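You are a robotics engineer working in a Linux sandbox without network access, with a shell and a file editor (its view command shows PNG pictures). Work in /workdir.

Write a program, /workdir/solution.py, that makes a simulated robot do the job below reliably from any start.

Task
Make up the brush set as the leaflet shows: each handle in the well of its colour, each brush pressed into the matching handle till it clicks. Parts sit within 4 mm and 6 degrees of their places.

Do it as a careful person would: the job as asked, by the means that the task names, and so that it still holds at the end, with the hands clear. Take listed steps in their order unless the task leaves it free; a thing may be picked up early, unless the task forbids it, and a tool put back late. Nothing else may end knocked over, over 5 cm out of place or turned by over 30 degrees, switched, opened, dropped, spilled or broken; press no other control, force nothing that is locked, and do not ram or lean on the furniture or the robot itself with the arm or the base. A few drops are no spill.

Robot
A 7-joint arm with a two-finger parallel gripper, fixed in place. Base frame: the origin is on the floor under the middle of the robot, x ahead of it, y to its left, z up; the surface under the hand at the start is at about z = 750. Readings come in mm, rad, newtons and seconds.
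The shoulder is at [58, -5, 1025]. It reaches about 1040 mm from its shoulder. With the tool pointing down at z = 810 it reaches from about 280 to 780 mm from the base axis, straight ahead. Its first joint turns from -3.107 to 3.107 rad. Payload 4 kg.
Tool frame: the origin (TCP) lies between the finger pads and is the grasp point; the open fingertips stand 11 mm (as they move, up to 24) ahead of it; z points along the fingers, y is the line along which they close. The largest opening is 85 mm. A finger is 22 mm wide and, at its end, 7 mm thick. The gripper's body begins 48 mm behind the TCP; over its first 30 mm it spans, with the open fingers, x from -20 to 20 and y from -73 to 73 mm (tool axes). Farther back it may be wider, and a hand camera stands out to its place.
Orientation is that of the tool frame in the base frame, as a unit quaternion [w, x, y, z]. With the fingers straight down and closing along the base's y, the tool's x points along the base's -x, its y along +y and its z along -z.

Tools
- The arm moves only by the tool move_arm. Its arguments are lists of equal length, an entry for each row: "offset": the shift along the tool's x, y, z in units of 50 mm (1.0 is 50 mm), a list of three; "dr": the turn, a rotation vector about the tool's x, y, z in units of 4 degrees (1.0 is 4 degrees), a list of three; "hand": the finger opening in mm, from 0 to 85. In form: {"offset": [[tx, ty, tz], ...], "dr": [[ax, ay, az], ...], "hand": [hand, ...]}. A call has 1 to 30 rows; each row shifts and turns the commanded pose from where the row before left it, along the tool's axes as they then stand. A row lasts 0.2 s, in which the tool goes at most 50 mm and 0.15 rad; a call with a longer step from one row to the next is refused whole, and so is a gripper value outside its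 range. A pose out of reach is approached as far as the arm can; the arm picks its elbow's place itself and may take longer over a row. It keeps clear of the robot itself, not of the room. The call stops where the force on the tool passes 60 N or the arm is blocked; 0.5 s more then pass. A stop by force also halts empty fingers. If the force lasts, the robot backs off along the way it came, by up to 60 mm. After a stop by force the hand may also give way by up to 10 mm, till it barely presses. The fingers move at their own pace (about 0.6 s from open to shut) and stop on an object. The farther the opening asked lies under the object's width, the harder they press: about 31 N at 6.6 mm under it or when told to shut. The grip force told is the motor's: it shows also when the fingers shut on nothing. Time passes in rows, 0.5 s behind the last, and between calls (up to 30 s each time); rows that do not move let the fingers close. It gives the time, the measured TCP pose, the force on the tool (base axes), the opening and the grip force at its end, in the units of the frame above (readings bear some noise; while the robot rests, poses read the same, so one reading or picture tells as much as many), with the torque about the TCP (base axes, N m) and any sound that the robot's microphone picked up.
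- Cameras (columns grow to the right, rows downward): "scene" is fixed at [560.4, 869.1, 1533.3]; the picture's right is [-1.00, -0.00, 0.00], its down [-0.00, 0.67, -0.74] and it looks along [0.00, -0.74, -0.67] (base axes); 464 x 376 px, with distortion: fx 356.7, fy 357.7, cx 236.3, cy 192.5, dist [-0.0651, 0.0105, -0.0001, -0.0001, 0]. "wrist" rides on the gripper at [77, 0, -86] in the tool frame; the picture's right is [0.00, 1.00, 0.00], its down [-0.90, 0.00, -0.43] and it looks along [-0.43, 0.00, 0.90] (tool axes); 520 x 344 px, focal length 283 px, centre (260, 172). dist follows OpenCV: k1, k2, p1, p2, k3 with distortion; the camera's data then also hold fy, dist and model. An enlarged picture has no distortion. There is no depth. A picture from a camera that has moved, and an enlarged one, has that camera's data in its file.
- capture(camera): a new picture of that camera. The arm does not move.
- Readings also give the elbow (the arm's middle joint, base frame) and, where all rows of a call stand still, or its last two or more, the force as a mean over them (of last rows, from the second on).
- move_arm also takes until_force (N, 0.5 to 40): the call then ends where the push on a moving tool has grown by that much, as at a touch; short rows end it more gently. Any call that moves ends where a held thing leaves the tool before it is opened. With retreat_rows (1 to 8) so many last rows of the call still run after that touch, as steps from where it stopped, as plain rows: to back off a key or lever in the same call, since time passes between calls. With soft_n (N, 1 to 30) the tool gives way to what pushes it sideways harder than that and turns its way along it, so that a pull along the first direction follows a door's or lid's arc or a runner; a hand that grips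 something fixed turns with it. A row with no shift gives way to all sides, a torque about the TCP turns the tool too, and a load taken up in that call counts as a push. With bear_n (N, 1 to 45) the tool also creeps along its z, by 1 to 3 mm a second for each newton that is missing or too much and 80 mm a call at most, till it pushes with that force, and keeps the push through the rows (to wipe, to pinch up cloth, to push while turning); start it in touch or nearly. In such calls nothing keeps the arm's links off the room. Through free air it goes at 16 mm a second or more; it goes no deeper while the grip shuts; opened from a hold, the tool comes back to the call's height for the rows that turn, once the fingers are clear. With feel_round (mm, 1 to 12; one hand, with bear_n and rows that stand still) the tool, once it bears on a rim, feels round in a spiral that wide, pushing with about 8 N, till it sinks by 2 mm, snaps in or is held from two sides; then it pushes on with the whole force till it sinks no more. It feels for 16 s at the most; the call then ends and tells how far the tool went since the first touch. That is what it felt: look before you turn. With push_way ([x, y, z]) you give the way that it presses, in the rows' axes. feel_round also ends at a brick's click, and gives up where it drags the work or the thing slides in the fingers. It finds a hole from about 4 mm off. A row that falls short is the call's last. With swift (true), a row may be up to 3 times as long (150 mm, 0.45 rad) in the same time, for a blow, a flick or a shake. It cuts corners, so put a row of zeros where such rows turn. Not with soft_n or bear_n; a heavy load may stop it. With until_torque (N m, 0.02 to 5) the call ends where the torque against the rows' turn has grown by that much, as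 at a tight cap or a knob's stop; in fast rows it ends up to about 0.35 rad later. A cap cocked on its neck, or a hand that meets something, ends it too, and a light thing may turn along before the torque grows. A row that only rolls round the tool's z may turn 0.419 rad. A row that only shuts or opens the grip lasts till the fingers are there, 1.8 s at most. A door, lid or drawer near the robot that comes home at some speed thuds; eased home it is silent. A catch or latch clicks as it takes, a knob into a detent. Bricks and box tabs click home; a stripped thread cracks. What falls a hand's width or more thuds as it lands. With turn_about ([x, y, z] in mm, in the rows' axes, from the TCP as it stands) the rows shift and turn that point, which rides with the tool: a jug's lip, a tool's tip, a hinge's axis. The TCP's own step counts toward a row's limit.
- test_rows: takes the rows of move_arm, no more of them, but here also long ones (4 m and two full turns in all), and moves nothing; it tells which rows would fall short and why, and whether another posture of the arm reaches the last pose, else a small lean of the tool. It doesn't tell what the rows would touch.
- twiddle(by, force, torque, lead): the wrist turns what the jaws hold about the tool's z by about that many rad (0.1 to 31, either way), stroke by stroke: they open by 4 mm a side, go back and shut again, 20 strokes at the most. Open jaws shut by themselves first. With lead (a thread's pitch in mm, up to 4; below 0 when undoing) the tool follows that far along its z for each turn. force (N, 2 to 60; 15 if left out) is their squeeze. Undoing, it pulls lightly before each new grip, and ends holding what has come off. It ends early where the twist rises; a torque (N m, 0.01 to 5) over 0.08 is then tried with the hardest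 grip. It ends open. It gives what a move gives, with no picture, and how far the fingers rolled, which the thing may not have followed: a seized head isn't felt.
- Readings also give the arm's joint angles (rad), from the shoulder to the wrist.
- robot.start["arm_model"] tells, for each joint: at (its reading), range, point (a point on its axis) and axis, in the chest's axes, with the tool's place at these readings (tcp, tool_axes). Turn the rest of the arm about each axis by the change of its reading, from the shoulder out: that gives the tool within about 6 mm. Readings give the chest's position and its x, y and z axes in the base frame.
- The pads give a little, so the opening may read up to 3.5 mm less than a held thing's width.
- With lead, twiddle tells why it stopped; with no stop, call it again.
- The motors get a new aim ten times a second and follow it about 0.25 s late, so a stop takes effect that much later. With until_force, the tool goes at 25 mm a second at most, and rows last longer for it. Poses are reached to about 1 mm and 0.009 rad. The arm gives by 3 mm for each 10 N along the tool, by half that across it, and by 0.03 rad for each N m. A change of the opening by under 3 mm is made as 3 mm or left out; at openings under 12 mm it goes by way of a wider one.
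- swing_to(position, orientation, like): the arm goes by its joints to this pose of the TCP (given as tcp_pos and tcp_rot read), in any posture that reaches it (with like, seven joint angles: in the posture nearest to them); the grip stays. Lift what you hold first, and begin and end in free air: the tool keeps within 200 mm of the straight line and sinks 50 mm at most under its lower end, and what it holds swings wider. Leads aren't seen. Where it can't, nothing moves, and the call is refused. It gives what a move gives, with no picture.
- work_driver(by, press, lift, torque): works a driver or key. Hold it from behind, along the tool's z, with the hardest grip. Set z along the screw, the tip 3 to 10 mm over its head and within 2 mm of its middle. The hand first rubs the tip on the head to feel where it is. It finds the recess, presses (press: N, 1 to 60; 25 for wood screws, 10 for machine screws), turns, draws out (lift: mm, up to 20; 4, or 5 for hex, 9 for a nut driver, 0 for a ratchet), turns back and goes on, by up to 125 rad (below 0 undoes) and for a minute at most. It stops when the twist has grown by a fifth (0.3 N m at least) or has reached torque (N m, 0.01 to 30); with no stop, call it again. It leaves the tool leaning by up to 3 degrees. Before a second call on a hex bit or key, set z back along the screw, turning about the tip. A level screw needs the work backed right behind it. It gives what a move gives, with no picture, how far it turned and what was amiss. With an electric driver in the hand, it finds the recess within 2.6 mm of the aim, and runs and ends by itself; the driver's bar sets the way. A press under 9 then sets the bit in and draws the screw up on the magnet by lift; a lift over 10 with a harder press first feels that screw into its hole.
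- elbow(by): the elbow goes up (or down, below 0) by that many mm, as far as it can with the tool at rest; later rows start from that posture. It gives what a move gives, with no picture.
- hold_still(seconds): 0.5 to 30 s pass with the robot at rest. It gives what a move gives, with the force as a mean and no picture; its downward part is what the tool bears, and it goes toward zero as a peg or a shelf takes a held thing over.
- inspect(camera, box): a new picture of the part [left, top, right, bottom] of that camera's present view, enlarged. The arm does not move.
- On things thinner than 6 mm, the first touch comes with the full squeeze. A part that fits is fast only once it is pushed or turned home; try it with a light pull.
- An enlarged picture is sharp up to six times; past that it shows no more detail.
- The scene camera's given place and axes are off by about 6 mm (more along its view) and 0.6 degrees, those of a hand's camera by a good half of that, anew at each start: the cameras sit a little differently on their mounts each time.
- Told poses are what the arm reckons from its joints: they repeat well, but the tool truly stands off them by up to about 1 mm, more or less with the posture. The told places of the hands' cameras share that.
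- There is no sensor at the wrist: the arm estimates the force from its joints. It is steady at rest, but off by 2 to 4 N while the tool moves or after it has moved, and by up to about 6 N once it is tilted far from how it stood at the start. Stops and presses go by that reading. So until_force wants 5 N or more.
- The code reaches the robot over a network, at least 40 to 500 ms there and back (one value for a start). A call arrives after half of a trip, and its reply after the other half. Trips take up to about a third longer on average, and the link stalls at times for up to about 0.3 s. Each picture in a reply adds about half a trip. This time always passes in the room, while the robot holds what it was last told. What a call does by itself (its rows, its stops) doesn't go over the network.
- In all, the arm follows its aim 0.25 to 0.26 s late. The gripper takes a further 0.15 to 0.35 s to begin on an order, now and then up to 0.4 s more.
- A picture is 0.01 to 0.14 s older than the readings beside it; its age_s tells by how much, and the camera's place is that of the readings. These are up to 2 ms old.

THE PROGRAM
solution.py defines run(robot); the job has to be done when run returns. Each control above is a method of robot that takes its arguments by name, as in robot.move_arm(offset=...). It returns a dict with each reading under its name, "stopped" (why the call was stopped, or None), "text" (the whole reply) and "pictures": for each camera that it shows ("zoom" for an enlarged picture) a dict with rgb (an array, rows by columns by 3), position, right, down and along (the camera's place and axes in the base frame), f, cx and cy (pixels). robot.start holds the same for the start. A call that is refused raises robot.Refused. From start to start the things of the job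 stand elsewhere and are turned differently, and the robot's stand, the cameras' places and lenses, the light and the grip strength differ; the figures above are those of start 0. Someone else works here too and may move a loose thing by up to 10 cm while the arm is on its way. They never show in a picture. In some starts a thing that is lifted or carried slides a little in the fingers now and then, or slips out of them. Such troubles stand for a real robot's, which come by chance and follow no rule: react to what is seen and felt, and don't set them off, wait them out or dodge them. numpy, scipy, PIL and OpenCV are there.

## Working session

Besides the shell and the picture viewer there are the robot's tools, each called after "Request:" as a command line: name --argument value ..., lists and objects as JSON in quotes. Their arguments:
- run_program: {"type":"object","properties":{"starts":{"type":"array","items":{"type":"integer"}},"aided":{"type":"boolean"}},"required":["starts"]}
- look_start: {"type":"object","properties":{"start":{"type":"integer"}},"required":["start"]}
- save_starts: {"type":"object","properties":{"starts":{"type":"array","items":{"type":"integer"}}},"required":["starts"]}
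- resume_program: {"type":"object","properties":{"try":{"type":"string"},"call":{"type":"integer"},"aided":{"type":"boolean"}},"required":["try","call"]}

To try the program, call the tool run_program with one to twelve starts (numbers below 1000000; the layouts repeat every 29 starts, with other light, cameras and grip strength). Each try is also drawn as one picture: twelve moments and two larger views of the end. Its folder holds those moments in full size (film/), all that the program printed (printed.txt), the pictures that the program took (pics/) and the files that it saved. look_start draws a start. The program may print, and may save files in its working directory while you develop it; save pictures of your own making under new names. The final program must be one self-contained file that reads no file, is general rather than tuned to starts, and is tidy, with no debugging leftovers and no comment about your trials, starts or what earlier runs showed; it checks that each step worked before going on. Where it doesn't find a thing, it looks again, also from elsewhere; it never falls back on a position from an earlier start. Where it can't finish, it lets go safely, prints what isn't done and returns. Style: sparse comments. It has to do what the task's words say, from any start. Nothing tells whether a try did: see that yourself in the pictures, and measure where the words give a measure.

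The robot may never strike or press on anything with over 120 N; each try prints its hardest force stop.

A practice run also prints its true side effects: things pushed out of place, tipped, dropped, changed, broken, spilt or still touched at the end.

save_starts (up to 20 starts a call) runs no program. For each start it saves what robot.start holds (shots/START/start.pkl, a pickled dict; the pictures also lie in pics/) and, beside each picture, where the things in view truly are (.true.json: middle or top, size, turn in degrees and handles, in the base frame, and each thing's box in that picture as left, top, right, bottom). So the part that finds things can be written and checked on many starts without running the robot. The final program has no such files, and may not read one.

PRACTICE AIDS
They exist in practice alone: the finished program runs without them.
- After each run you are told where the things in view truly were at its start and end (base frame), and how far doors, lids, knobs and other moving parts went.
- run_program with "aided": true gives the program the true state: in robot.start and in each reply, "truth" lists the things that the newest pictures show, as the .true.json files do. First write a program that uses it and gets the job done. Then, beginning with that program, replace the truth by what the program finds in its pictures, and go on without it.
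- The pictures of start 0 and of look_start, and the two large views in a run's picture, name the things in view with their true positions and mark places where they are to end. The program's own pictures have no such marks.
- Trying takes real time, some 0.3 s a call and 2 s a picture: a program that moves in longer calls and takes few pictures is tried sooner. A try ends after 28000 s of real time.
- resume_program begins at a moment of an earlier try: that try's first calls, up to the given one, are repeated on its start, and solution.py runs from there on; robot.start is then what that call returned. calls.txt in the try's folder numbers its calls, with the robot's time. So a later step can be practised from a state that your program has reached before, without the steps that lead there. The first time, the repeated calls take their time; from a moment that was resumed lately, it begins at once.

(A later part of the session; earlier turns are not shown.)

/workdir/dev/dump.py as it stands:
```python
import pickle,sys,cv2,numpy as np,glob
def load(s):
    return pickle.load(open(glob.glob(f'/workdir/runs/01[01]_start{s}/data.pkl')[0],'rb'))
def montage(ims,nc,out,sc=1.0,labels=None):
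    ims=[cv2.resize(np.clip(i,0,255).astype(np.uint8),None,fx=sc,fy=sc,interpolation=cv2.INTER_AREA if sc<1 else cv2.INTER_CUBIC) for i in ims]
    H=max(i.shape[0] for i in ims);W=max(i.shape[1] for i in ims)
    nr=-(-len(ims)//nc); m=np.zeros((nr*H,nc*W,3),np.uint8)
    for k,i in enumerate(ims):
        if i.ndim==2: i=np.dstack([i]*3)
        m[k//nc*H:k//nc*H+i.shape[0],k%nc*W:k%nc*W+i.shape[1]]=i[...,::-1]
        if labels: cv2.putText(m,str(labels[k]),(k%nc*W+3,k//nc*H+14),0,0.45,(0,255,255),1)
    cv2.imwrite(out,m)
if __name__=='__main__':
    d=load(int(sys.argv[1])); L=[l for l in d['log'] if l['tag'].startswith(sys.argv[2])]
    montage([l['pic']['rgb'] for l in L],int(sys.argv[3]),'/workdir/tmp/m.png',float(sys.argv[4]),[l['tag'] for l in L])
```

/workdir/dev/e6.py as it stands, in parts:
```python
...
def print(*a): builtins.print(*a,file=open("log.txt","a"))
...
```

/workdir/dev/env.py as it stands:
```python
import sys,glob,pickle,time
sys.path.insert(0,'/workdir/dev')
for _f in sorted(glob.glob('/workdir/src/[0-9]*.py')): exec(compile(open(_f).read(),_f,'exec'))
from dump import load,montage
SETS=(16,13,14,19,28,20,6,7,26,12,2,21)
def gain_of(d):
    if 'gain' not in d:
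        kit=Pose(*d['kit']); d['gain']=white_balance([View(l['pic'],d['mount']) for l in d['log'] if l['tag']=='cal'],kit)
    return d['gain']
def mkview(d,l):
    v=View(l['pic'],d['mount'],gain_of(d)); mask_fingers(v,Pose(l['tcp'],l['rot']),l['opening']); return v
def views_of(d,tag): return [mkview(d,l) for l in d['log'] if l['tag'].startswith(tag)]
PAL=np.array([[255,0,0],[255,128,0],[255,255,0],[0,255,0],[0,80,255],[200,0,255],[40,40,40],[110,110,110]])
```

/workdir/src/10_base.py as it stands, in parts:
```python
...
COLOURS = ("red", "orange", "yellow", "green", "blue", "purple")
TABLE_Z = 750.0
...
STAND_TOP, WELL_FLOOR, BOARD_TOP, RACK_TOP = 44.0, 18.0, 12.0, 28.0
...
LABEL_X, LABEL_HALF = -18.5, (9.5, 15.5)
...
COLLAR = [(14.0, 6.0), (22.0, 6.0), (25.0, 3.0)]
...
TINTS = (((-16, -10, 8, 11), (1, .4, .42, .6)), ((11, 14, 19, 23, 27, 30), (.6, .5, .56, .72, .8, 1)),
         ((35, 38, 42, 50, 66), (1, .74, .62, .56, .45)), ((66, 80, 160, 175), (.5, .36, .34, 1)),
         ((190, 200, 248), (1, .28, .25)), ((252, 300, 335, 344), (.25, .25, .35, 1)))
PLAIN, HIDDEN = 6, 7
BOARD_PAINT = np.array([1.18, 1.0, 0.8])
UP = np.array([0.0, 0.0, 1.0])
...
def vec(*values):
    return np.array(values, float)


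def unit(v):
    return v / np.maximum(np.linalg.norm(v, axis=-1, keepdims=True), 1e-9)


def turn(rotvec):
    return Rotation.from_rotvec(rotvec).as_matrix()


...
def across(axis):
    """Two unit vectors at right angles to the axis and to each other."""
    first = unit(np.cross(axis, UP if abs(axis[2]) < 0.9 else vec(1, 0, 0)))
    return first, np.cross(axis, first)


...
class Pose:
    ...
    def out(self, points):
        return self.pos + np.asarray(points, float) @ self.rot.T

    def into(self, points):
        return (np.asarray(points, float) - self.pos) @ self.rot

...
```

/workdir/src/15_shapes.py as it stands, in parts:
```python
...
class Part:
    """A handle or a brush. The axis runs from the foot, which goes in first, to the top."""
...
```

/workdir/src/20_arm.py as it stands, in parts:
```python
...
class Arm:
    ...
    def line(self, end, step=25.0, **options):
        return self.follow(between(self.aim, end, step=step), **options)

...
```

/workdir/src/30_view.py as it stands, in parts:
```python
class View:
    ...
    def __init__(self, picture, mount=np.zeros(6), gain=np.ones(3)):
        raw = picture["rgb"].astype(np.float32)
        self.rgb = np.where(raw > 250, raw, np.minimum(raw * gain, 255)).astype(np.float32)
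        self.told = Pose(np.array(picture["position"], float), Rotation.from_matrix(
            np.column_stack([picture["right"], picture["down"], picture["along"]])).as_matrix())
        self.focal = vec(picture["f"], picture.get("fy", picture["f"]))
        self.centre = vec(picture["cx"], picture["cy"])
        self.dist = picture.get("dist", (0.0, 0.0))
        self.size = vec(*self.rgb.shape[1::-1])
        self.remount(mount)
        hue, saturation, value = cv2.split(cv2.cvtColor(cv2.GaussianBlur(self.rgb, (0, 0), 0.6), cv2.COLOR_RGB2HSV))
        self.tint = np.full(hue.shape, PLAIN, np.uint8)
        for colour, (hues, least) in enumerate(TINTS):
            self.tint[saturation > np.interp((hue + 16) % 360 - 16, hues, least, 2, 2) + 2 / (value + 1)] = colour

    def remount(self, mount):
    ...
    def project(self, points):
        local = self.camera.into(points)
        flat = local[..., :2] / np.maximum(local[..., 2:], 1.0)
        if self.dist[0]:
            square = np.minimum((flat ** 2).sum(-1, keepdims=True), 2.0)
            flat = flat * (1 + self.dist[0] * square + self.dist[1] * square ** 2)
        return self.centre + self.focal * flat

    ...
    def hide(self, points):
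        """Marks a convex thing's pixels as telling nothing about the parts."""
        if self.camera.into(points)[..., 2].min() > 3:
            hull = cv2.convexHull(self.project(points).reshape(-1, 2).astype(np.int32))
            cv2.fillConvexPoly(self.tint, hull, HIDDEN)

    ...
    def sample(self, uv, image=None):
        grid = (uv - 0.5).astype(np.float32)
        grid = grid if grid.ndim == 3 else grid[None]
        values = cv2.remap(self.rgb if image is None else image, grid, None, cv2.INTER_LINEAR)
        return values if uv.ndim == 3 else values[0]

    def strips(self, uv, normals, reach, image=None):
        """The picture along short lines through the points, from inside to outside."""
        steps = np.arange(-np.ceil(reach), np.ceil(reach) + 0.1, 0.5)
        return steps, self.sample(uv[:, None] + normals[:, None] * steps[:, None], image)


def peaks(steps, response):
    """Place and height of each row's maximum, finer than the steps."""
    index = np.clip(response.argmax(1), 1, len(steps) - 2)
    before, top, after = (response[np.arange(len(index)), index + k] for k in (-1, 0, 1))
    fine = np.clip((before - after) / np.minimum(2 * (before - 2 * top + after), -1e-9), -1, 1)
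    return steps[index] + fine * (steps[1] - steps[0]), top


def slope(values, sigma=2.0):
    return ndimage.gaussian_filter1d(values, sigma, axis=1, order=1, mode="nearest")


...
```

View /workdir/tmp/m.png

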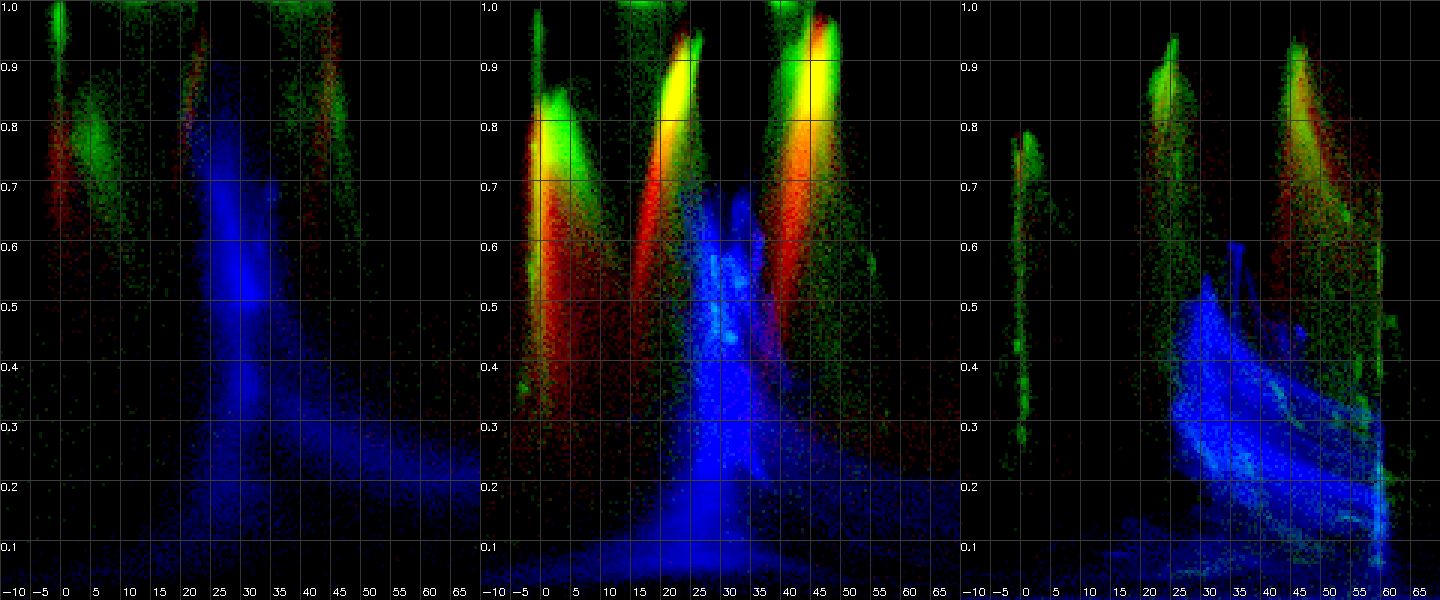

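```bash
cd /workdir && python3 - <<'E'
p='/workdir/src/10_base.py'; s=open(p).read()
a=s.index('TINTS = '); b=s.index('PLAIN, HIDDEN')
s=s[:a]+'''TINTS = (((-16, -10, 8, 11), (1, .32, .32, .4)), ((11, 19, 21.5, 23.5, 27, 31), (.4, .4, .55, .72, .76, 1)),
         ((34, 38, 40.5, 50, 66), (1, .66, .52, .54, .44)), ((66, 80, 160, 175), (.44, .34, .32, 1)),
         ((190, 200, 248), (1, .24, .2)), ((252, 300, 335, 344), (.2, .2, .3, 1)))
'''+s[b:]
open(p,'w').write(s)
p='/workdir/src/30_view.py'; s=open(p).read()
s=s.replace('''        for colour, (hues, least) in enumerate(TINTS):
            self.tint[saturation > np.interp((hue + 16) % 360 - 16, hues, least, 2, 2) + 2 / (value + 1)] = colour
''','''        strength = saturation * (0.8 + value / 730) - 2 / (value + 1)
        for colour, (hues, least) in enumerate(TINTS):
            self.tint[strength > np.interp((hue + 16) % 360 - 16, hues, least, 2, 2)] = colour
''')
open(p,'w').write(s)
E
cat > src/40_find.py <<'E'
def outline(view, part, spacing=1.5):
    """Points of the part's contour with their picture normals and the piece that each is on."""
    points, normals, pieces, hulls = [], [], [], []
    for index, rings in enumerate(part.pieces):
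        cloud = part.rings(rings)
        if view.camera.into(cloud)[:, 2].min() < 20:
            return np.zeros((0, 3)), np.zeros((0, 2)), np.zeros(0, int)
        uv = view.project(cloud).astype(np.float32)
        order = cv2.convexHull(uv, returnPoints=False)[:, 0]
        order = np.append(order, order[0])
        sides = np.diff(uv[order], axis=0)
        along = np.append(0, np.cumsum(np.linalg.norm(sides, axis=1)))
        stops = np.arange(0, along[-1], max(2.0, spacing * view.scale(cloud[0]) * (1 if index == 0 else 0.5)))
        points.append(np.column_stack([np.interp(stops, along, cloud[order, k]) for k in range(3)]))
        outward = unit(sides[:, ::-1] * [1, -1])
        normals.append(outward[np.searchsorted(along, stops, "right") - 1])
        pieces.append(np.full(len(stops), index))
        hulls.append((outward, (outward * uv[order[1:]]).sum(1)))
    points, normals, pieces = np.vstack(points), np.vstack(normals), np.concatenate(pieces)
    uv, free = view.project(points), np.ones(len(points), bool)
    for index, (outward, limit) in enumerate(hulls):
        free &= (pieces == index) | ((uv @ outward.T - limit).max(1) > 1.0 * view.scale(part.middle))
    return points[free], normals[free], pieces[free]


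def part_edges(view, part, reach):
    """Contour points, where their edges show in the picture, the normals there, and weights."""
    points, normals, pieces = outline(view, part)
    uv, scale = view.project(points), view.scale(part.middle)
    seen = view.inside(uv, 3)
    points, normals, pieces, uv = points[seen], normals[seen], pieces[seen], uv[seen]
    if not len(points):
        return points, uv, normals, np.zeros(0)
    pixels = reach * scale + 2.5
    steps, colours = view.strips(uv, normals, pixels)
    tints = view.tints(uv[:, None] + normals[:, None] * steps[:, None])
    soft = (pieces == 0) & part.brush
    own = (tints == part.colour).astype(np.float32)
    response = np.where(soft[:, None], -slope(own, 2 + 1.5 * scale) * (2 + 1.5 * scale), -slope(own, 3) * 3) * 2.5
    if reach <= 1.0:
        change = np.linalg.norm(slope(np.sqrt(colours), 2), axis=2)
        response = np.where(soft[:, None], response, change * (ndimage.maximum_filter1d(response, 9) + 0.3) * 4)
    offset, strength = peaks(steps, response * np.exp(-0.5 * (steps / pixels) ** 2))
    beyond = view.tints(uv + normals * (offset[:, None] + 2.5))
    good = (strength > 0.35) & (abs(offset) < pixels - 1) & ((beyond == PLAIN) | (beyond == part.colour))
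    weights = np.where(soft, 0.4, 1.0) / (0.15 * scale + 0.5)
    return points[good], (uv + normals * offset[:, None])[good], normals[good], weights[good]


def fit_part(part, views, reaches=(6, 3, 1.5, 1), prior=None, doubt=(20.0, 20.0, 0.5)):
    """Fits the part's contour to the views. The prior's doubt: across and along its axis in mm, and in rad."""
    prior = prior or part
    frame = np.vstack([across(prior.axis), prior.axis])
    sigma = vec(doubt[0], doubt[0], doubt[1], doubt[2], doubt[2])
    pivot = prior.at(np.mean(prior.body))

    def motion(values):
        rot = turn(values[3:] @ frame[:2])
        return Pose(pivot + values[:3] @ frame - rot @ pivot, rot)

    def errors(values):
        pose = motion(values)
        return np.concatenate([((view.project(pose.out(points)) - uv) * normals).sum(1) * weights
                               for view, points, uv, normals, weights in found])

    values = np.append(frame @ (part.at(np.mean(part.body)) - pivot), frame[:2] @ np.cross(prior.axis, part.axis))
    for reach in reaches:
        pose = motion(values)
        edges = [(view, *part_edges(view, prior.out(pose), reach)) for view in views]
        found = [(view, pose.into(points), *rest) for view, points, *rest in edges]
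        for _ in range(3):
            now = errors(values)
            slopes = np.column_stack([errors(values + step) - now for step in np.eye(5) * 1e-4]) * 1e4
            trust = 0.1 / (1 + (now / (1.5 * reach)) ** 2)
            values = values - np.linalg.solve((slopes.T * trust) @ slopes + np.diag(sigma ** -2),
                                              (slopes.T * trust) @ now + values / sigma ** 2)
    return prior.out(motion(values))


def agreement(part, views):
    """The share of the contour that has the part's colour inside and none outside, and how much of it shows."""
    hits, counts, whole = np.zeros(3), np.zeros(3), 1
    for view in views:
        points, normals, pieces = outline(view, part)
        uv, scale = view.project(points), view.scale(part.middle)
        depth = np.where((pieces == 0) & part.brush, 3.0, 1.2)[:, None] * scale + 0.5
        inner, deep, outer = (view.tints(uv + normals * depth * k) for k in (-1, -1.8, 1))
        inner = np.where(deep == part.colour, deep, inner)
        known = ((inner == PLAIN) | (inner == part.colour)) & (outer != HIDDEN)
        hits += np.bincount(pieces, known & (inner == part.colour) & (outer != part.colour), 3)
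        counts += np.bincount(pieces, known, 3)
        whole = max(whole, len(points))
    weights = vec(1, 2.5, 1)
    return hits @ weights / max(counts @ weights, 1), counts.sum() / whole


def colour_clouds(views, cells):
    """For each colour, the lumps of cells that show in that colour in nearly all views."""
    points = cells.reshape(-1, 3).astype(np.float32)
    votes = np.zeros((8, len(points)), np.uint8)
    for view in views:
        ahead = np.flatnonzero(view.camera.into(points)[:, 2] > 60)
        votes[view.tints(view.project(points[ahead])), ahead] += 1
    for colour in range(6):
        solid = (votes[colour] >= 2) & (votes[colour] >= 2.5 * votes[PLAIN])
        lumps, count = ndimage.label(solid.reshape(cells.shape[:3]), np.ones((3, 3, 3)))
        weights = np.where(solid, votes[colour].astype(float) ** 2, 0)
        sizes = np.bincount(lumps.ravel(), weights, count + 1)
        for lump in np.argsort(-sizes)[:5]:
            inside = lumps.ravel() == lump
            if lump and inside.sum() > 12:
                yield colour, points[inside].astype(float), weights[inside]


def best_part(colour, cloud, weights, views):
    """The handle or brush that best explains the cloud, with its agreement."""
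    centre = np.average(cloud, 0, weights)
    views = [view for view in views if view.camera.into(centre)[2] > 60 and view.inside(view.project(centre), 5)]
    main = np.linalg.eigh(np.cov(cloud.T, aweights=weights))[1][:, -1]
    main = main if main[2] > 0 else -main
    level = unit(main * [1, 1, 0] + 1e-6)
    guesses = [Part(brush, colour, centre - axis * middle, axis) for brush, middle, axes in (
        (False, 35, (UP, main, level, np.cross(UP, level))), (True, 84, (UP, main, -main, level, -level))) for axis in axes]
    guesses = [fit_part(guess, views, (9, 5)) for guess in guesses]
    guesses.sort(key=lambda guess: -agreement(guess, views)[0])
    fitted = [fit_part(guess, views, (4, 2, 1.5)) for guess in guesses[:4]]
    return max(((*agreement(part, views), part) for part in fitted), key=lambda entry: entry[0])
E
cat > tmp/t2.py <<'E'
exec(open('/workdir/dev/env.py').read())
def hide_labels(v,kit):
    v.hide(kit.out([[LABEL_X+a*13,b*135,STAND_TOP] for a in(-1,1) for b in(-1,1)]))
R={}
for s in ([int(a) for a in sys.argv[1:]] or SETS):
    d=load(s); kit=Pose(*d['kit']); V=views_of(d,'sur')+views_of(d,'cal'); t=time.time()
    for v in V: hide_labels(v,kit)
    cells=kit.out(np.moveaxis(np.mgrid[-460:100:5,-520:420:5,4:135:5],0,-1))
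    C=list(colour_clouds(V,cells)); t1=time.time()-t; out=[]
    got={}
    for c,cl,w in C:
        sc,n,p=best_part(c,cl,w,V)
        T=d['T'][COLOURS[c]+(' tube brush' if p.brush else ' brush handle')]
        e=p.middle-T['centre']; til=np.degrees(np.arccos(p.axis[2]))
        if np.linalg.norm(e)<6 and sc>got.get(p.key,(0,))[0]: got[p.key]=(sc,n,np.linalg.norm(e),abs(til-T['tilt']),p)
        else: out.append('%s %.2f n%.1f sz%d at %s e%.0f'%(p.name,sc,n,len(cl),kit.into(p.middle).round(),np.linalg.norm(e)))
    R[s]={k:g[4] for k,g in got.items()}; G=np.array([g[:4] for g in got.values()])
    print(s,'found',len(got),'min score %.2f n %.1f max err %.1f tilt %.1f'%(G[:,0].min(),G[:,1].min(),G[:,2].max(),G[:,3].max()),'time %.1f %.1f'%(t1,time.time()-t),out,[k for k in [(b,c) for b in(0,1) for c in range(6)] if k not in got])
pickle.dump({s:{k:(p.foot,p.axis) for k,p in r.items()} for s,r in R.items()},open('tmp/found.pkl','wb'))
E
python3 tmp/t2.py
```

```text
16 found 12 min score 0.90 n 2.2 max err 2.5 tilt 177.2 time 1.4 7.4 ['red brush 0.22 n3.3 sz22 at [ -86. -198.   76.] e29', 'orange handle 0.32 n4.1 sz21 at [-192. -280.   40.] e582', 'yellow handle 0.34 n4.5 sz18 at [-131. -217.   56.] e539', 'yellow handle 0.90 n1.8 sz16 at [-241.  310.   45.] e3', 'green handle 0.26 n2.6 sz15 at [ -63. -284.   48.] e335', 'blue handle 0.24 n4.5 sz13 at [-223. -137.  -10.] e282', 'purple handle 0.30 n2.5 sz25 at [-363. -203.   57.] e267'] []
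13 found 10 min score 0.92 n 2.3 max err 3.2 tilt 4.8 time 1.3 6.9 ['red handle 0.31 n4.1 sz27 at [ -66. -221.   65.] e422', 'red brush 0.99 n1.4 sz72 at [ -66. -218.  129.] e54', 'orange brush 0.39 n3.6 sz23 at [-192. -282.   31.] e45', 'yellow handle 0.42 n4.5 sz18 at [-128. -219.   58.] e256', 'purple brush 0.73 n3.0 sz905 at [  -3. -389.    6.] e45', 'purple handle 0.26 n1.9 sz13 at [ -42. -313.   52.] e679'] [(1, 0), (1, 5)]
14 found 10 min score 0.87 n 2.1 max err 2.6 tilt 177.7 time 1.3 8.9 ['red brush 0.28 n3.9 sz26 at [ -83. -196.   76.] e29', 'red brush 1.00 n1.3 sz73 at [ -66. -217.  125.] e50', 'orange brush 0.34 n4.3 sz17 at [-194. -282.   25.] e50', 'orange handle 0.86 n1.8 sz21 at [-72. 182.  49.] e187', 'yellow handle 0.43 n4.1 sz20 at [-128. -218.   57.] e580', 'green brush 0.27 n3.0 sz14 at [ -58. -286.   43.] e32', 'green handle 0.76 n5.5 sz28 at [-100.  136.   56.] e9', 'blue brush 0.23 n6.0 sz16 at [-126.  -95.   48.] e41', 'purple brush 0.50 n3.4 sz901 at [-223. -374.   -2.] e47', 'purple handle 0.19 n4.4 sz14 at [-214. -314.   29.] e659'] [(1, 0), (1, 5)]
19 found 12 min score 0.82 n 1.9 max err 5.1 tilt 6.7 time 1.2 6.6 ['red brush 0.27 n2.8 sz23 at [ -77. -205.   82.] e19', 'orange brush 0.38 n3.5 sz21 at [-194. -281.   25.] e50', 'yellow handle 0.38 n3.5 sz20 at [-129. -215.   58.] e582', 'blue handle 0.30 n2.6 sz21 at [-311. -113.   52.] e517', 'purple handle 0.18 n4.8 sz13 at [-217.  -26.   69.] e300'] []
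28 found 12 min score 0.85 n 2.3 max err 2.3 tilt 3.1 time 1.2 7.3 ['red brush 0.25 n3.3 sz23 at [ -86. -197.   76.] e30', 'orange brush 0.38 n3.6 sz22 at [-191. -281.   29.] e46', 'yellow handle 0.33 n3.9 sz17 at [-131. -217.   55.] e579', 'green handle 0.25 n2.6 sz13 at [ -60. -284.   52.] e229', 'blue handle 0.48 n1.9 sz41 at [  -2. -404.  -15.] e726', 'purple handle 0.17 n4.6 sz13 at [-169. -114.   67.] e133'] []
20 found 12 min score 0.86 n 2.4 max err 3.0 tilt 11.0 time 1.3 7.9 ['red handle 0.27 n4.6 sz26 at [ -84. -204.   65.] e580', 'orange brush 0.33 n3.2 sz26 at [-180. -286.  -22.] e98', 'yellow handle 0.51 n4.0 sz20 at [-129. -218.   63.] e245', 'green handle 0.40 n2.2 sz20 at [ -66. -282.   64.] e624', 'blue handle 0.31 n3.0 sz16 at [-183. -169.   58.] e151', 'purple handle 0.17 n4.2 sz14 at [-216. -235.   84.] e599', 'purple handle 1.00 n1.9 sz25 at [-164.  359.   37.] e3'] []
6 found 11 min score 0.79 n 2.5 max err 3.8 tilt 6.9 time 1.3 7.0 ['red brush 0.26 n5.9 sz22 at [ -64. -218.   27.] e47', 'red brush 1.00 n1.2 sz66 at [ -66. -218.  129.] e55', 'orange brush 0.37 n3.8 sz14 at [-191. -281.   32.] e42', 'orange handle 0.88 n1.5 sz25 at [-306.  327.   -2.] e11', 'yellow handle 0.34 n4.7 sz19 at [-128. -219.   53.] e550', 'green handle 0.21 n3.0 sz13 at [ -62. -283.   54.] e526', 'blue handle 0.22 n3.1 sz15 at [-267. -199.   65.] e381'] [(1, 0)]
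7 found 12 min score 0.75 n 2.8 max err 3.4 tilt 5.5 time 1.2 8.1 ['red brush 0.19 n5.8 sz20 at [ -64. -218.   24.] e50', 'orange brush 0.39 n3.4 sz21 at [-191. -282.   31.] e42', 'yellow handle 0.40 n4.5 sz18 at [-128. -220.   57.] e371', 'green handle 0.37 n2.8 sz14 at [ -62. -282.   60.] e365', 'blue brush 0.14 n3.7 sz24 at [-268.  112.   17.] e21', 'purple handle 0.35 n3.1 sz29 at [-277. -206.  -16.] e461'] []
26 found 8 min score 0.85 n 2.3 max err 2.8 tilt 179.3 time 1.3 7.4 ['red handle 0.28 n3.2 sz22 at [ -66. -220.   66.] e211', 'red brush 1.00 n1.2 sz71 at [ -66. -217.  128.] e53', 'orange brush 0.57 n2.0 sz104 at [-246.  310.   14.] e597', 'orange brush 0.38 n3.5 sz23 at [-193. -282.   26.] e48', 'yellow handle 0.50 n3.4 sz19 at [-129. -218.   62.] e285', 'blue brush 1.00 n2.3 sz748 at [-136. -405.   17.] e48', 'blue handle 0.48 n2.1 sz41 at [ -24. -398.  -10.] e552', 'purple brush 0.67 n3.4 sz846 at [-163. -412.    7.] e51', 'purple handle 0.88 n4.0 sz58 at [-66. 317.  48.] e1', 'purple handle 0.20 n2.7 sz14 at [-212. -339.   47.] e672'] [(0, 1), (1, 0), (1, 4), (1, 5)]
12 found 9 min score 0.84 n 2.9 max err 2.8 tilt 3.1 time 1.2 6.6 ['red brush 0.21 n3.3 sz17 at [ -85. -199.   77.] e28', 'red brush 1.00 n1.2 sz69 at [ -67. -217.  126.] e52', 'orange brush 0.39 n3.7 sz20 at [-193. -281.   27.] e47', 'yellow handle 0.38 n3.3 sz20 at [-129. -215.   61.] e500', 'green handle 0.30 n2.7 sz13 at [ -63. -282.   55.] e257', 'blue brush 0.67 n1.8 sz725 at [  38. -389.   34.] e35', 'blue handle 0.47 n1.1 sz26 at [  -3. -447.   41.] e710', 'purple brush 0.64 n3.4 sz739 at [-161. -380.    5.] e52', 'purple handle 0.35 n2.1 sz19 at [-239. -398.  -20.] e556'] [(1, 0), (1, 4), (1, 5)]
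2 found 12 min score 0.78 n 1.9 max err 5.2 tilt 178.5 time 1.3 8.4 ['red brush 0.27 n3.3 sz25 at [ -91. -203.   75.] e30', 'orange brush 0.35 n3.8 sz20 at [-193. -281.   25.] e49', 'yellow handle 0.44 n4.0 sz15 at [-128. -216.   61.] e281', 'green handle 0.29 n2.5 sz13 at [ -61. -282.   58.] e381', 'purple handle 0.22 n5.1 sz17 at [-146.  -21.   67.] e381'] []
21 found 11 min score 0.93 n 2.1 max err 3.6 tilt 2.9 time 1.3 8.3 ['red brush 0.29 n4.8 sz21 at [ -65. -218.   34.] e40', 'red brush 1.00 n1.1 sz70 at [ -67. -218.  125.] e52', 'red handle 1.00 n1.6 sz67 at [-19. 321.  50.] e4', 'orange brush 0.39 n3.5 sz21 at [-192. -281.   29.] e45', 'yellow handle 0.37 n3.6 sz20 at [-132. -217.   61.] e360', 'green handle 0.35 n2.9 sz13 at [ -62. -281.   64.] e433', 'blue handle 0.21 n7.8 sz17 at [-83.  48.  -7.] e127', 'purple handle 0.40 n3.2 sz33 at [-269. -335.  -19.] e593'] [(1, 0)]
```

```bash
cd /workdir && cat >> dev/env.py <<'E'
def hide_labels(v,kit):
    v.hide(kit.out([[LABEL_X+a*13,b*135,STAND_TOP] for a in(-1,1) for b in(-1,1)]))
def draw(v,parts,mask=False,k=1):
    im=(PAL[v.tint] if mask else v.rgb).astype(np.uint8).copy()
    if k>1: im=cv2.resize(im,None,fx=k,fy=k,interpolation=cv2.INTER_NEAREST if mask else cv2.INTER_CUBIC)
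    for p in parts:
        for u in v.project(outline(v,p)[0])*k: 
            if 0<=u[0]<im.shape[1] and 0<=u[1]<im.shape[0]: im[int(u[1]),int(u[0])]=255 if mask else (0,255,255)
    return im
def crop(v,im,c,r,k=1):
    u=(v.project(c)*k).astype(int); im=np.pad(im,((r,r),(r,r),(0,0))); return im[u[1]:u[1]+2*r,u[0]:u[0]+2*r]
E
cat > tmp/t3.py <<'E'
exec(open('/workdir/dev/env.py').read())
ims=[]
for s,col in ((13,5),(14,5),(26,4),(12,4),(26,1)):
    d=load(s); kit=Pose(*d['kit']); V=views_of(d,'sur')+views_of(d,'cal')
    for v in V: hide_labels(v,kit)
    cells=kit.out(np.moveaxis(np.mgrid[-460:100:5,-520:420:5,4:135:5],0,-1))
    T=d['T'][COLOURS[col]+(' tube brush' if col>1 else ' brush handle')]; print(T,kit.into(T['centre']))
    C=[c for c in colour_clouds(V,cells) if c[0]==col and np.linalg.norm(c[1].mean(0)-T['centre'])<70]
    p=best_part(*C[0],V)[2]; n=0
    for v in V:
        if v.inside(v.project(p.middle),5) and v.camera.into(p.middle)[2]>60 and n<4: ims+=[crop(v,draw(v,[p],m,2),p.middle,100,2) for m in (0,1)]; n+=1
    ims+=[ims[0]*0]*(8-2*n)
montage(ims,8,'tmp/m.png')
E
python3 tmp/t3.py
```

```text
{'name': 'purple tube brush', 'centre': [760.0, -220.0, 768.0], 'size': [36.0, 36.0, 121.0], 'yaw': -78.0, 'tilt': 90, 'foot_top_z': [750.0, 786.0]} [ -19.51189148 -349.43578304   19.47276073]
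{'name': 'purple tube brush', 'centre': [507.0, -259.0, 778.0], 'size': [36.0, 36.0, 121.0], 'yaw': -29.0, 'tilt': 102, 'foot_top_z': [743.0, 814.0]} [-222.76721758 -338.67746143   28.62889311]
{'name': 'blue tube brush', 'centre': [642.0, -219.0, 764.0], 'size': [30.0, 30.0, 121.0], 'yaw': 99.0, 'tilt': 90, 'foot_top_z': [743.0, 786.0]} [ -87.96420478 -398.51918224   14.31186797]
{'name': 'blue tube brush', 'centre': [773.0, -338.0, 765.0], 'size': [30.0, 30.0, 121.0], 'yaw': 146.0, 'tilt': 90, 'foot_top_z': [747.0, 783.0]} [  41.84182027 -418.04980091   15.10628235]
{'name': 'orange brush handle', 'centre': [479.0, 490.0, 797.0], 'size': [18.0, 18.0, 70.0], 'yaw': 19.0, 'tilt': 0, 'foot_top_z': [762.0, 832.0]} [-249.9673196   310.70926529   47.31186797]
```

View /workdir/tmp/m.png

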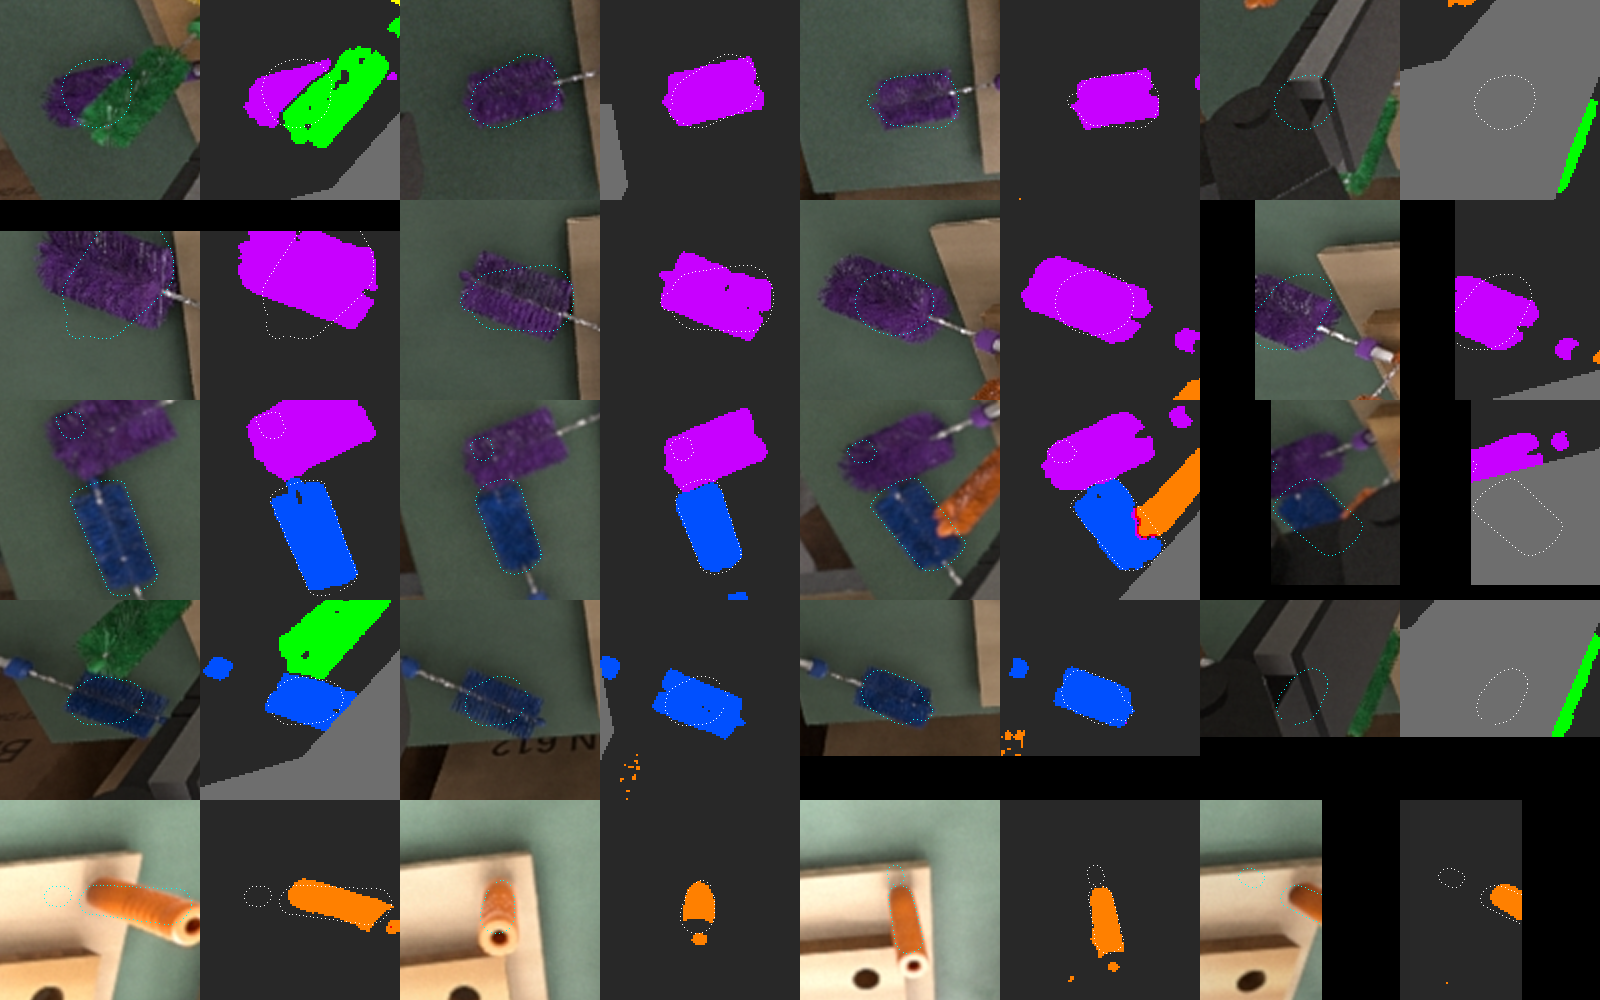

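```bash
cd /workdir && python3 - <<'E'
p='/workdir/src/40_find.py'; s=open(p).read()
a=s.index('def agreement'); b=s.index('def colour_clouds'); c=s.index('def best_part')
s=s[:a]+'''def agreement(part, views):
    """From 0 to 1: how well the contour has the part's colour inside and none outside. None if it doesn't show."""
    hits, counts, whole = np.zeros(3), np.zeros(3), np.ones(3)
    for view in views:
        points, normals, pieces = outline(view, part)
        uv, scale = view.project(points), view.scale(part.middle)
        depth = np.where((pieces == 0) & part.brush, 3.0, 1.5)[:, None] * scale + 0.5
        inner, deep, outer = (view.tints(uv + normals * depth * k) for k in (-1, -1.8, 1))
        inner = np.where(deep == part.colour, deep, inner)
        known = ((inner == PLAIN) | (inner == part.colour)) & (outer != HIDDEN)
        hits += np.bincount(pieces, known & (inner == part.colour) & (outer != part.colour), 3)
        counts += np.bincount(pieces, known, 3)
        whole = np.maximum(whole, np.bincount(pieces, minlength=3))
    if counts[0] < max(0.4 * whole[0], 10):
        return None
    return hits / (counts + 0.1 * whole) @ (vec(0.75, 0.25, 0) if part.brush else vec(1, 0, 0))


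'''+s[b:c]+'''def first_guess(model, cloud, weights, views):
    """Searches for the resting pose, with the body's middle in the cloud, that covers most of the part's colour."""
    random = np.random.default_rng(0)
    low, high = model.body
    ring = 0.6 * model.radius * np.array([[1, 0], [0, 1], [-1, 0], [0, -1]])
    probes = [(place, *offset, 1) for place in np.linspace(low + 4, high - 4, 4) for offset in ring]
    probes += [(np.mean(COLLAR, 0)[0], 0, 0, 5)] if model.brush else []
    probes = np.array(probes) - [(low + high) / 2, 0, 0, 0]
    value = np.zeros(8)
    value[[model.colour, PLAIN]] = 1, -1
    centres = cloud[random.choice(len(cloud), 4000, p=weights / weights.sum())]
    axes = random.normal(size=(4000, 3))
    axes[:400], axes[400:2400, 2] = UP, 0.15 * axes[400:2400, 2]
    for spread in (3.0, 2.0, 1.0, 0.0):
        axes = unit(axes)
        side = unit(np.cross(axes, [0.1, 0.2, 1.0]))
        points = centres[:, None] + probes[:, :3] @ np.stack([axes, side, np.cross(axes, side)], 1)
        score = sum(value[view.tints(view.project(points))] for view in views) @ probes[:, 3]
        feet = centres - axes * (low + high) / 2
        lowest = np.minimum(feet[:, 2], feet[:, 2] + axes[:, 2] * model.length) - TABLE_Z
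        best = np.argsort(-np.where((lowest > -4) & (lowest < 85), score, -1e6))[:60].repeat(12)
        centres = centres[best] + spread * random.normal(size=(len(best), 3))
        axes = axes[best] + 0.03 * spread * random.normal(size=(len(best), 3))
    return replace(model, foot=feet[best[0]], axis=axes[0])


def find_parts(views, cells):
    """The best handle and the best brush of each colour among the cells."""
    found = {}
    for colour, cloud, weights in colour_clouds(views, cells):
        centre = np.average(cloud, 0, weights)
        if any(part.colour == colour and np.linalg.norm(part.at(np.arange(part.length)) - centre, axis=1).min() < 15
               and score > 0.7 for score, part in found.values()):
            continue
        near = [view for view in views if view.camera.into(centre)[2] > 60 and view.inside(view.project(centre), -20)]
        guesses = [first_guess(Part(brush, colour, centre, UP), cloud, weights, near) for brush in (False, True)]
        fitted = [fit_part(guess, near, (6, 3, 2)) for guess in guesses]
        score, part = max(((agreement(part, near) or 0.0, part) for part in fitted), key=lambda entry: entry[0])
        if score > found.get(part.key, (0.5,))[0]:
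            found[part.key] = score, part
    return found
'''
open(p,'w').write(s)
E
cat > tmp/t2.py <<'E'
exec(open('/workdir/dev/env.py').read())
R={}
for s in ([int(a) for a in sys.argv[1:]] or SETS):
    d=load(s); kit=Pose(*d['kit']); V=views_of(d,'sur')+views_of(d,'cal'); t=time.time()
    for v in V: hide_labels(v,kit)
    cells=kit.out(np.moveaxis(np.mgrid[-460:100:5,-520:420:5,4:135:5],0,-1))
    F=find_parts(V,cells); out=[]; G=[]
    for k,(sc,p) in F.items():
        T=d['T'][COLOURS[p.colour]+(' tube brush' if p.brush else ' brush handle')]
        e=np.linalg.norm(p.middle-T['centre']); til=np.degrees(np.arccos(p.axis[2] if p.brush else abs(p.axis[2])))-T['tilt']
        if e>5 or abs(til)>7 or sc<0.7: out.append('%s %.2f e%.0f t%.0f'%(p.name,sc,e,til))
        G.append((sc,e,abs(til)))
    R[s]={k:g[1] for k,g in F.items()}; G=np.array(G)
    print(s,'found',len(F),'med',np.median(G,0).round(2),'time %.1f'%(time.time()-t),out,[k for k in [(b,c) for b in(0,1) for c in range(6)] if k not in F])
if len(R)==12: pickle.dump({s:{k:(p.foot,p.axis) for k,p in r.items()} for s,r in R.items()},open('tmp/found.pkl','wb'))
E
python3 tmp/t2.py
```

```text
16 found 12 med [0.95 1.4  0.89] time 4.0 [] []
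13 found 12 med [0.94 0.99 0.63] time 3.8 [] []
14 found 12 med [0.95 1.27 1.45] time 4.7 [] []
19 found 12 med [0.95 1.59 2.02] time 3.6 [] []
28 found 12 med [0.95 1.7  0.87] time 3.7 [] []
20 found 12 med [0.95 1.84 0.9 ] time 3.9 ['red handle 0.84 e3 t-14'] []
6 found 12 med [0.94 2.04 1.68] time 3.6 ['yellow handle 0.86 e2 t7'] []
7 found 12 med [0.95 1.69 1.04] time 3.4 [] []
26 found 11 med [0.91 1.6  1.23] time 3.7 [] [(0, 1)]
12 found 12 med [0.94 1.95 1.41] time 3.5 [] []
2 found 11 med [0.94 1.14 1.01] time 4.3 [] [(1, 3)]
21 found 12 med [0.95 1.37 1.02] time 3.8 [] []
```

```bash
cd /workdir && cat > tmp/t3.py <<'E'
exec(open('/workdir/dev/env.py').read())
ims=[]
for s,col,br in ((2,3,1),(26,1,0),(20,0,0)):
    d=load(s); kit=Pose(*d['kit']); V=views_of(d,'sur')+views_of(d,'cal')
    for v in V: hide_labels(v,kit)
    cells=kit.out(np.moveaxis(np.mgrid[-460:100:5,-520:420:5,4:135:5],0,-1))
    T=d['T'][COLOURS[col]+(' tube brush' if br else ' brush handle')]; print(T,kit.into(T['centre']))
    C=[c for c in colour_clouds(V,cells) if c[0]==col and np.linalg.norm(c[1].mean(0)-T['centre'])<70]; print([len(c[1]) for c in C])
    _,cl,w=C[0]; centre=cl.mean(0); near = [view for view in V if view.camera.into(centre)[2] > 60 and view.inside(view.project(centre), -20)]
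    for b in (1-br,br):
        g=first_guess(Part(bool(b),col,centre,UP),cl,w,near); p=fit_part(g,near,(6,3,2)); print(b,kit.into(g.foot).round(),g.axis.round(2),kit.into(p.foot).round(),p.axis.round(2),agreement(p,near))
    n=0
    for v in V:
        if v.inside(v.project(p.middle),5) and v.camera.into(p.middle)[2]>60 and n<4: ims+=[crop(v,draw(v,[p],m,2),p.middle,100,2) for m in (0,1)]; n+=1
    ims+=[ims[0]*0]*(8-2*n)
montage(ims,8,'tmp/m.png')
E
python3 tmp/t3.py
```

```text
{'name': 'green tube brush', 'centre': [665.0, -202.0, 824.0], 'size': [25.0, 25.0, 121.0], 'yaw': 0.0, 'tilt': 0, 'foot_top_z': [764.0, 885.0]} [ -64.9960656  -281.78119314   74.03900836]
[108, 13]
0 [ -76. -281.  138.] [ 0.35  0.   -0.94] [ -69. -281.  130.] [ 0.18  0.01 -0.98] 0.5052724077328646
1 [ -13. -279.   54.] [-0.61 -0.02  0.79] [  -4. -273.   41.] [-0.62 -0.09  0.78] 0.37370498273310315
{'name': 'orange brush handle', 'centre': [479.0, 490.0, 797.0], 'size': [18.0, 18.0, 70.0], 'yaw': 19.0, 'tilt': 0, 'foot_top_z': [762.0, 832.0]} [-249.9673196   310.70926529   47.31186797]
[104]
1 [-270.  309.  120.] [ 0.19  0.01 -0.98] [-265.  308.  123.] [ 0.15  0.03 -0.99] 0.7342602358502555
0 [-246.  313.    8.] [-0.18 -0.11  0.98] [-249.  311.   14.] [-0.12 -0.03  0.99] 0.6984751598622725
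{'name': 'red brush handle', 'centre': [727.0, 446.0, 759.0], 'size': [18.0, 18.0, 70.0], 'yaw': 174.0, 'tilt': 90, 'foot_top_z': [746.0, 771.0]} [ -3.31471246 367.63684013   8.82444376]
[321]
1 [-56. 320.  66.] [ 0.6   0.55 -0.58] [-31. 324.  40.] [ 0.5   0.69 -0.52] 0.4409240270976768
0 [-16. 333.  21.] [ 0.4   0.85 -0.34] [-12. 332.  17.] [ 0.27  0.93 -0.24] 0.8386134923592993
```

View /workdir/tmp/m.png

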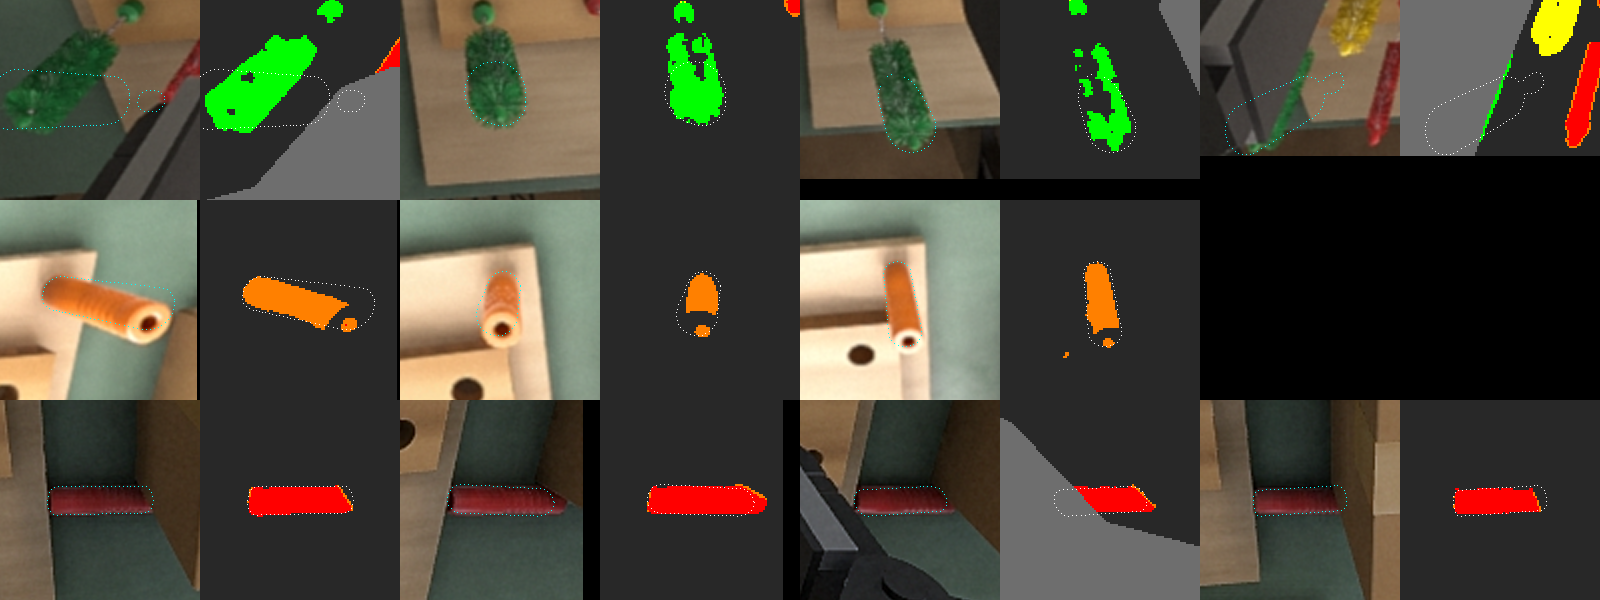

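```bash
cd /workdir && python3 tmp/col2.py >/dev/null; cat > tmp/colplot2.py <<'E'
import numpy as np,cv2
d=np.load('tmp/col.npz');X,Y,S=d['X'],d['Y'],d['S']
hsv=cv2.cvtColor((X/255).astype(np.float32)[None],cv2.COLOR_RGB2HSV)[0]
H=hsv[:,0]-40; V=hsv[:,2]*255; Sa=hsv[:,1]*(0.8+V/730)-2/(V+1)
im=np.zeros((140,300,3))
for m,ch in ((Y==-1,0),((Y>=0)&(Y<6),1),(Y>=6,2)):
    h=np.histogram2d(.7-Sa[m],H[m],bins=(140,300),range=((0,.7),(0,300)))[0]
    im[...,ch]=np.clip(np.log1p(h)/5,0,1)*255
im=cv2.resize(im.astype(np.uint8),None,fx=4,fy=3,interpolation=cv2.INTER_NEAREST)
for h in range(40,340,20): cv2.line(im,((h-40)*4,0),((h-40)*4,600),(50,50,50)); cv2.putText(im,str(h),((h-40)*4+2,415),0,0.35,(255,255,255))
for s in range(0,7): cv2.line(im,(0,s*60),(1440,s*60),(60,60,60)); cv2.putText(im,str(round(.7-s/10,1)),(0,s*60+10),0,0.35,(255,255,255))
cv2.imwrite('tmp/m.png',im)
E
python3 tmp/colplot2.py
cat > tmp/t4.py <<'E'
exec(open('/workdir/dev/env.py').read())
ims=[]
for s in (14,16,6,20):
    d=load(s); kit=Pose(*d['kit']); V=views_of(d,'sur')
    for z in (0,110):
        grid=kit.out(np.moveaxis(np.mgrid[-350:110:1.5,250:700:1.5,z:z+1],0,-1)[:,:,0]); acc=0;n=0
        for v in V:
            uv=v.project(grid); ok=(v.tints(uv)!=HIDDEN)&(v.camera.into(grid)[...,2]>50)
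            acc=acc+v.sample(uv)*ok[...,None]; n=n+ok
        im=(acc/np.maximum(n,1)[...,None]).astype(np.uint8)
        for x in(-230,-10):
            for y in (390,630): cv2.circle(im,(int((y-250)/1.5),int((x+350)/1.5)),2,(255,0,0),-1)
        ims.append(im)
montage(ims,4,'tmp/m2.png')
E
python3 tmp/t4.py
```

```text
(no output)
```

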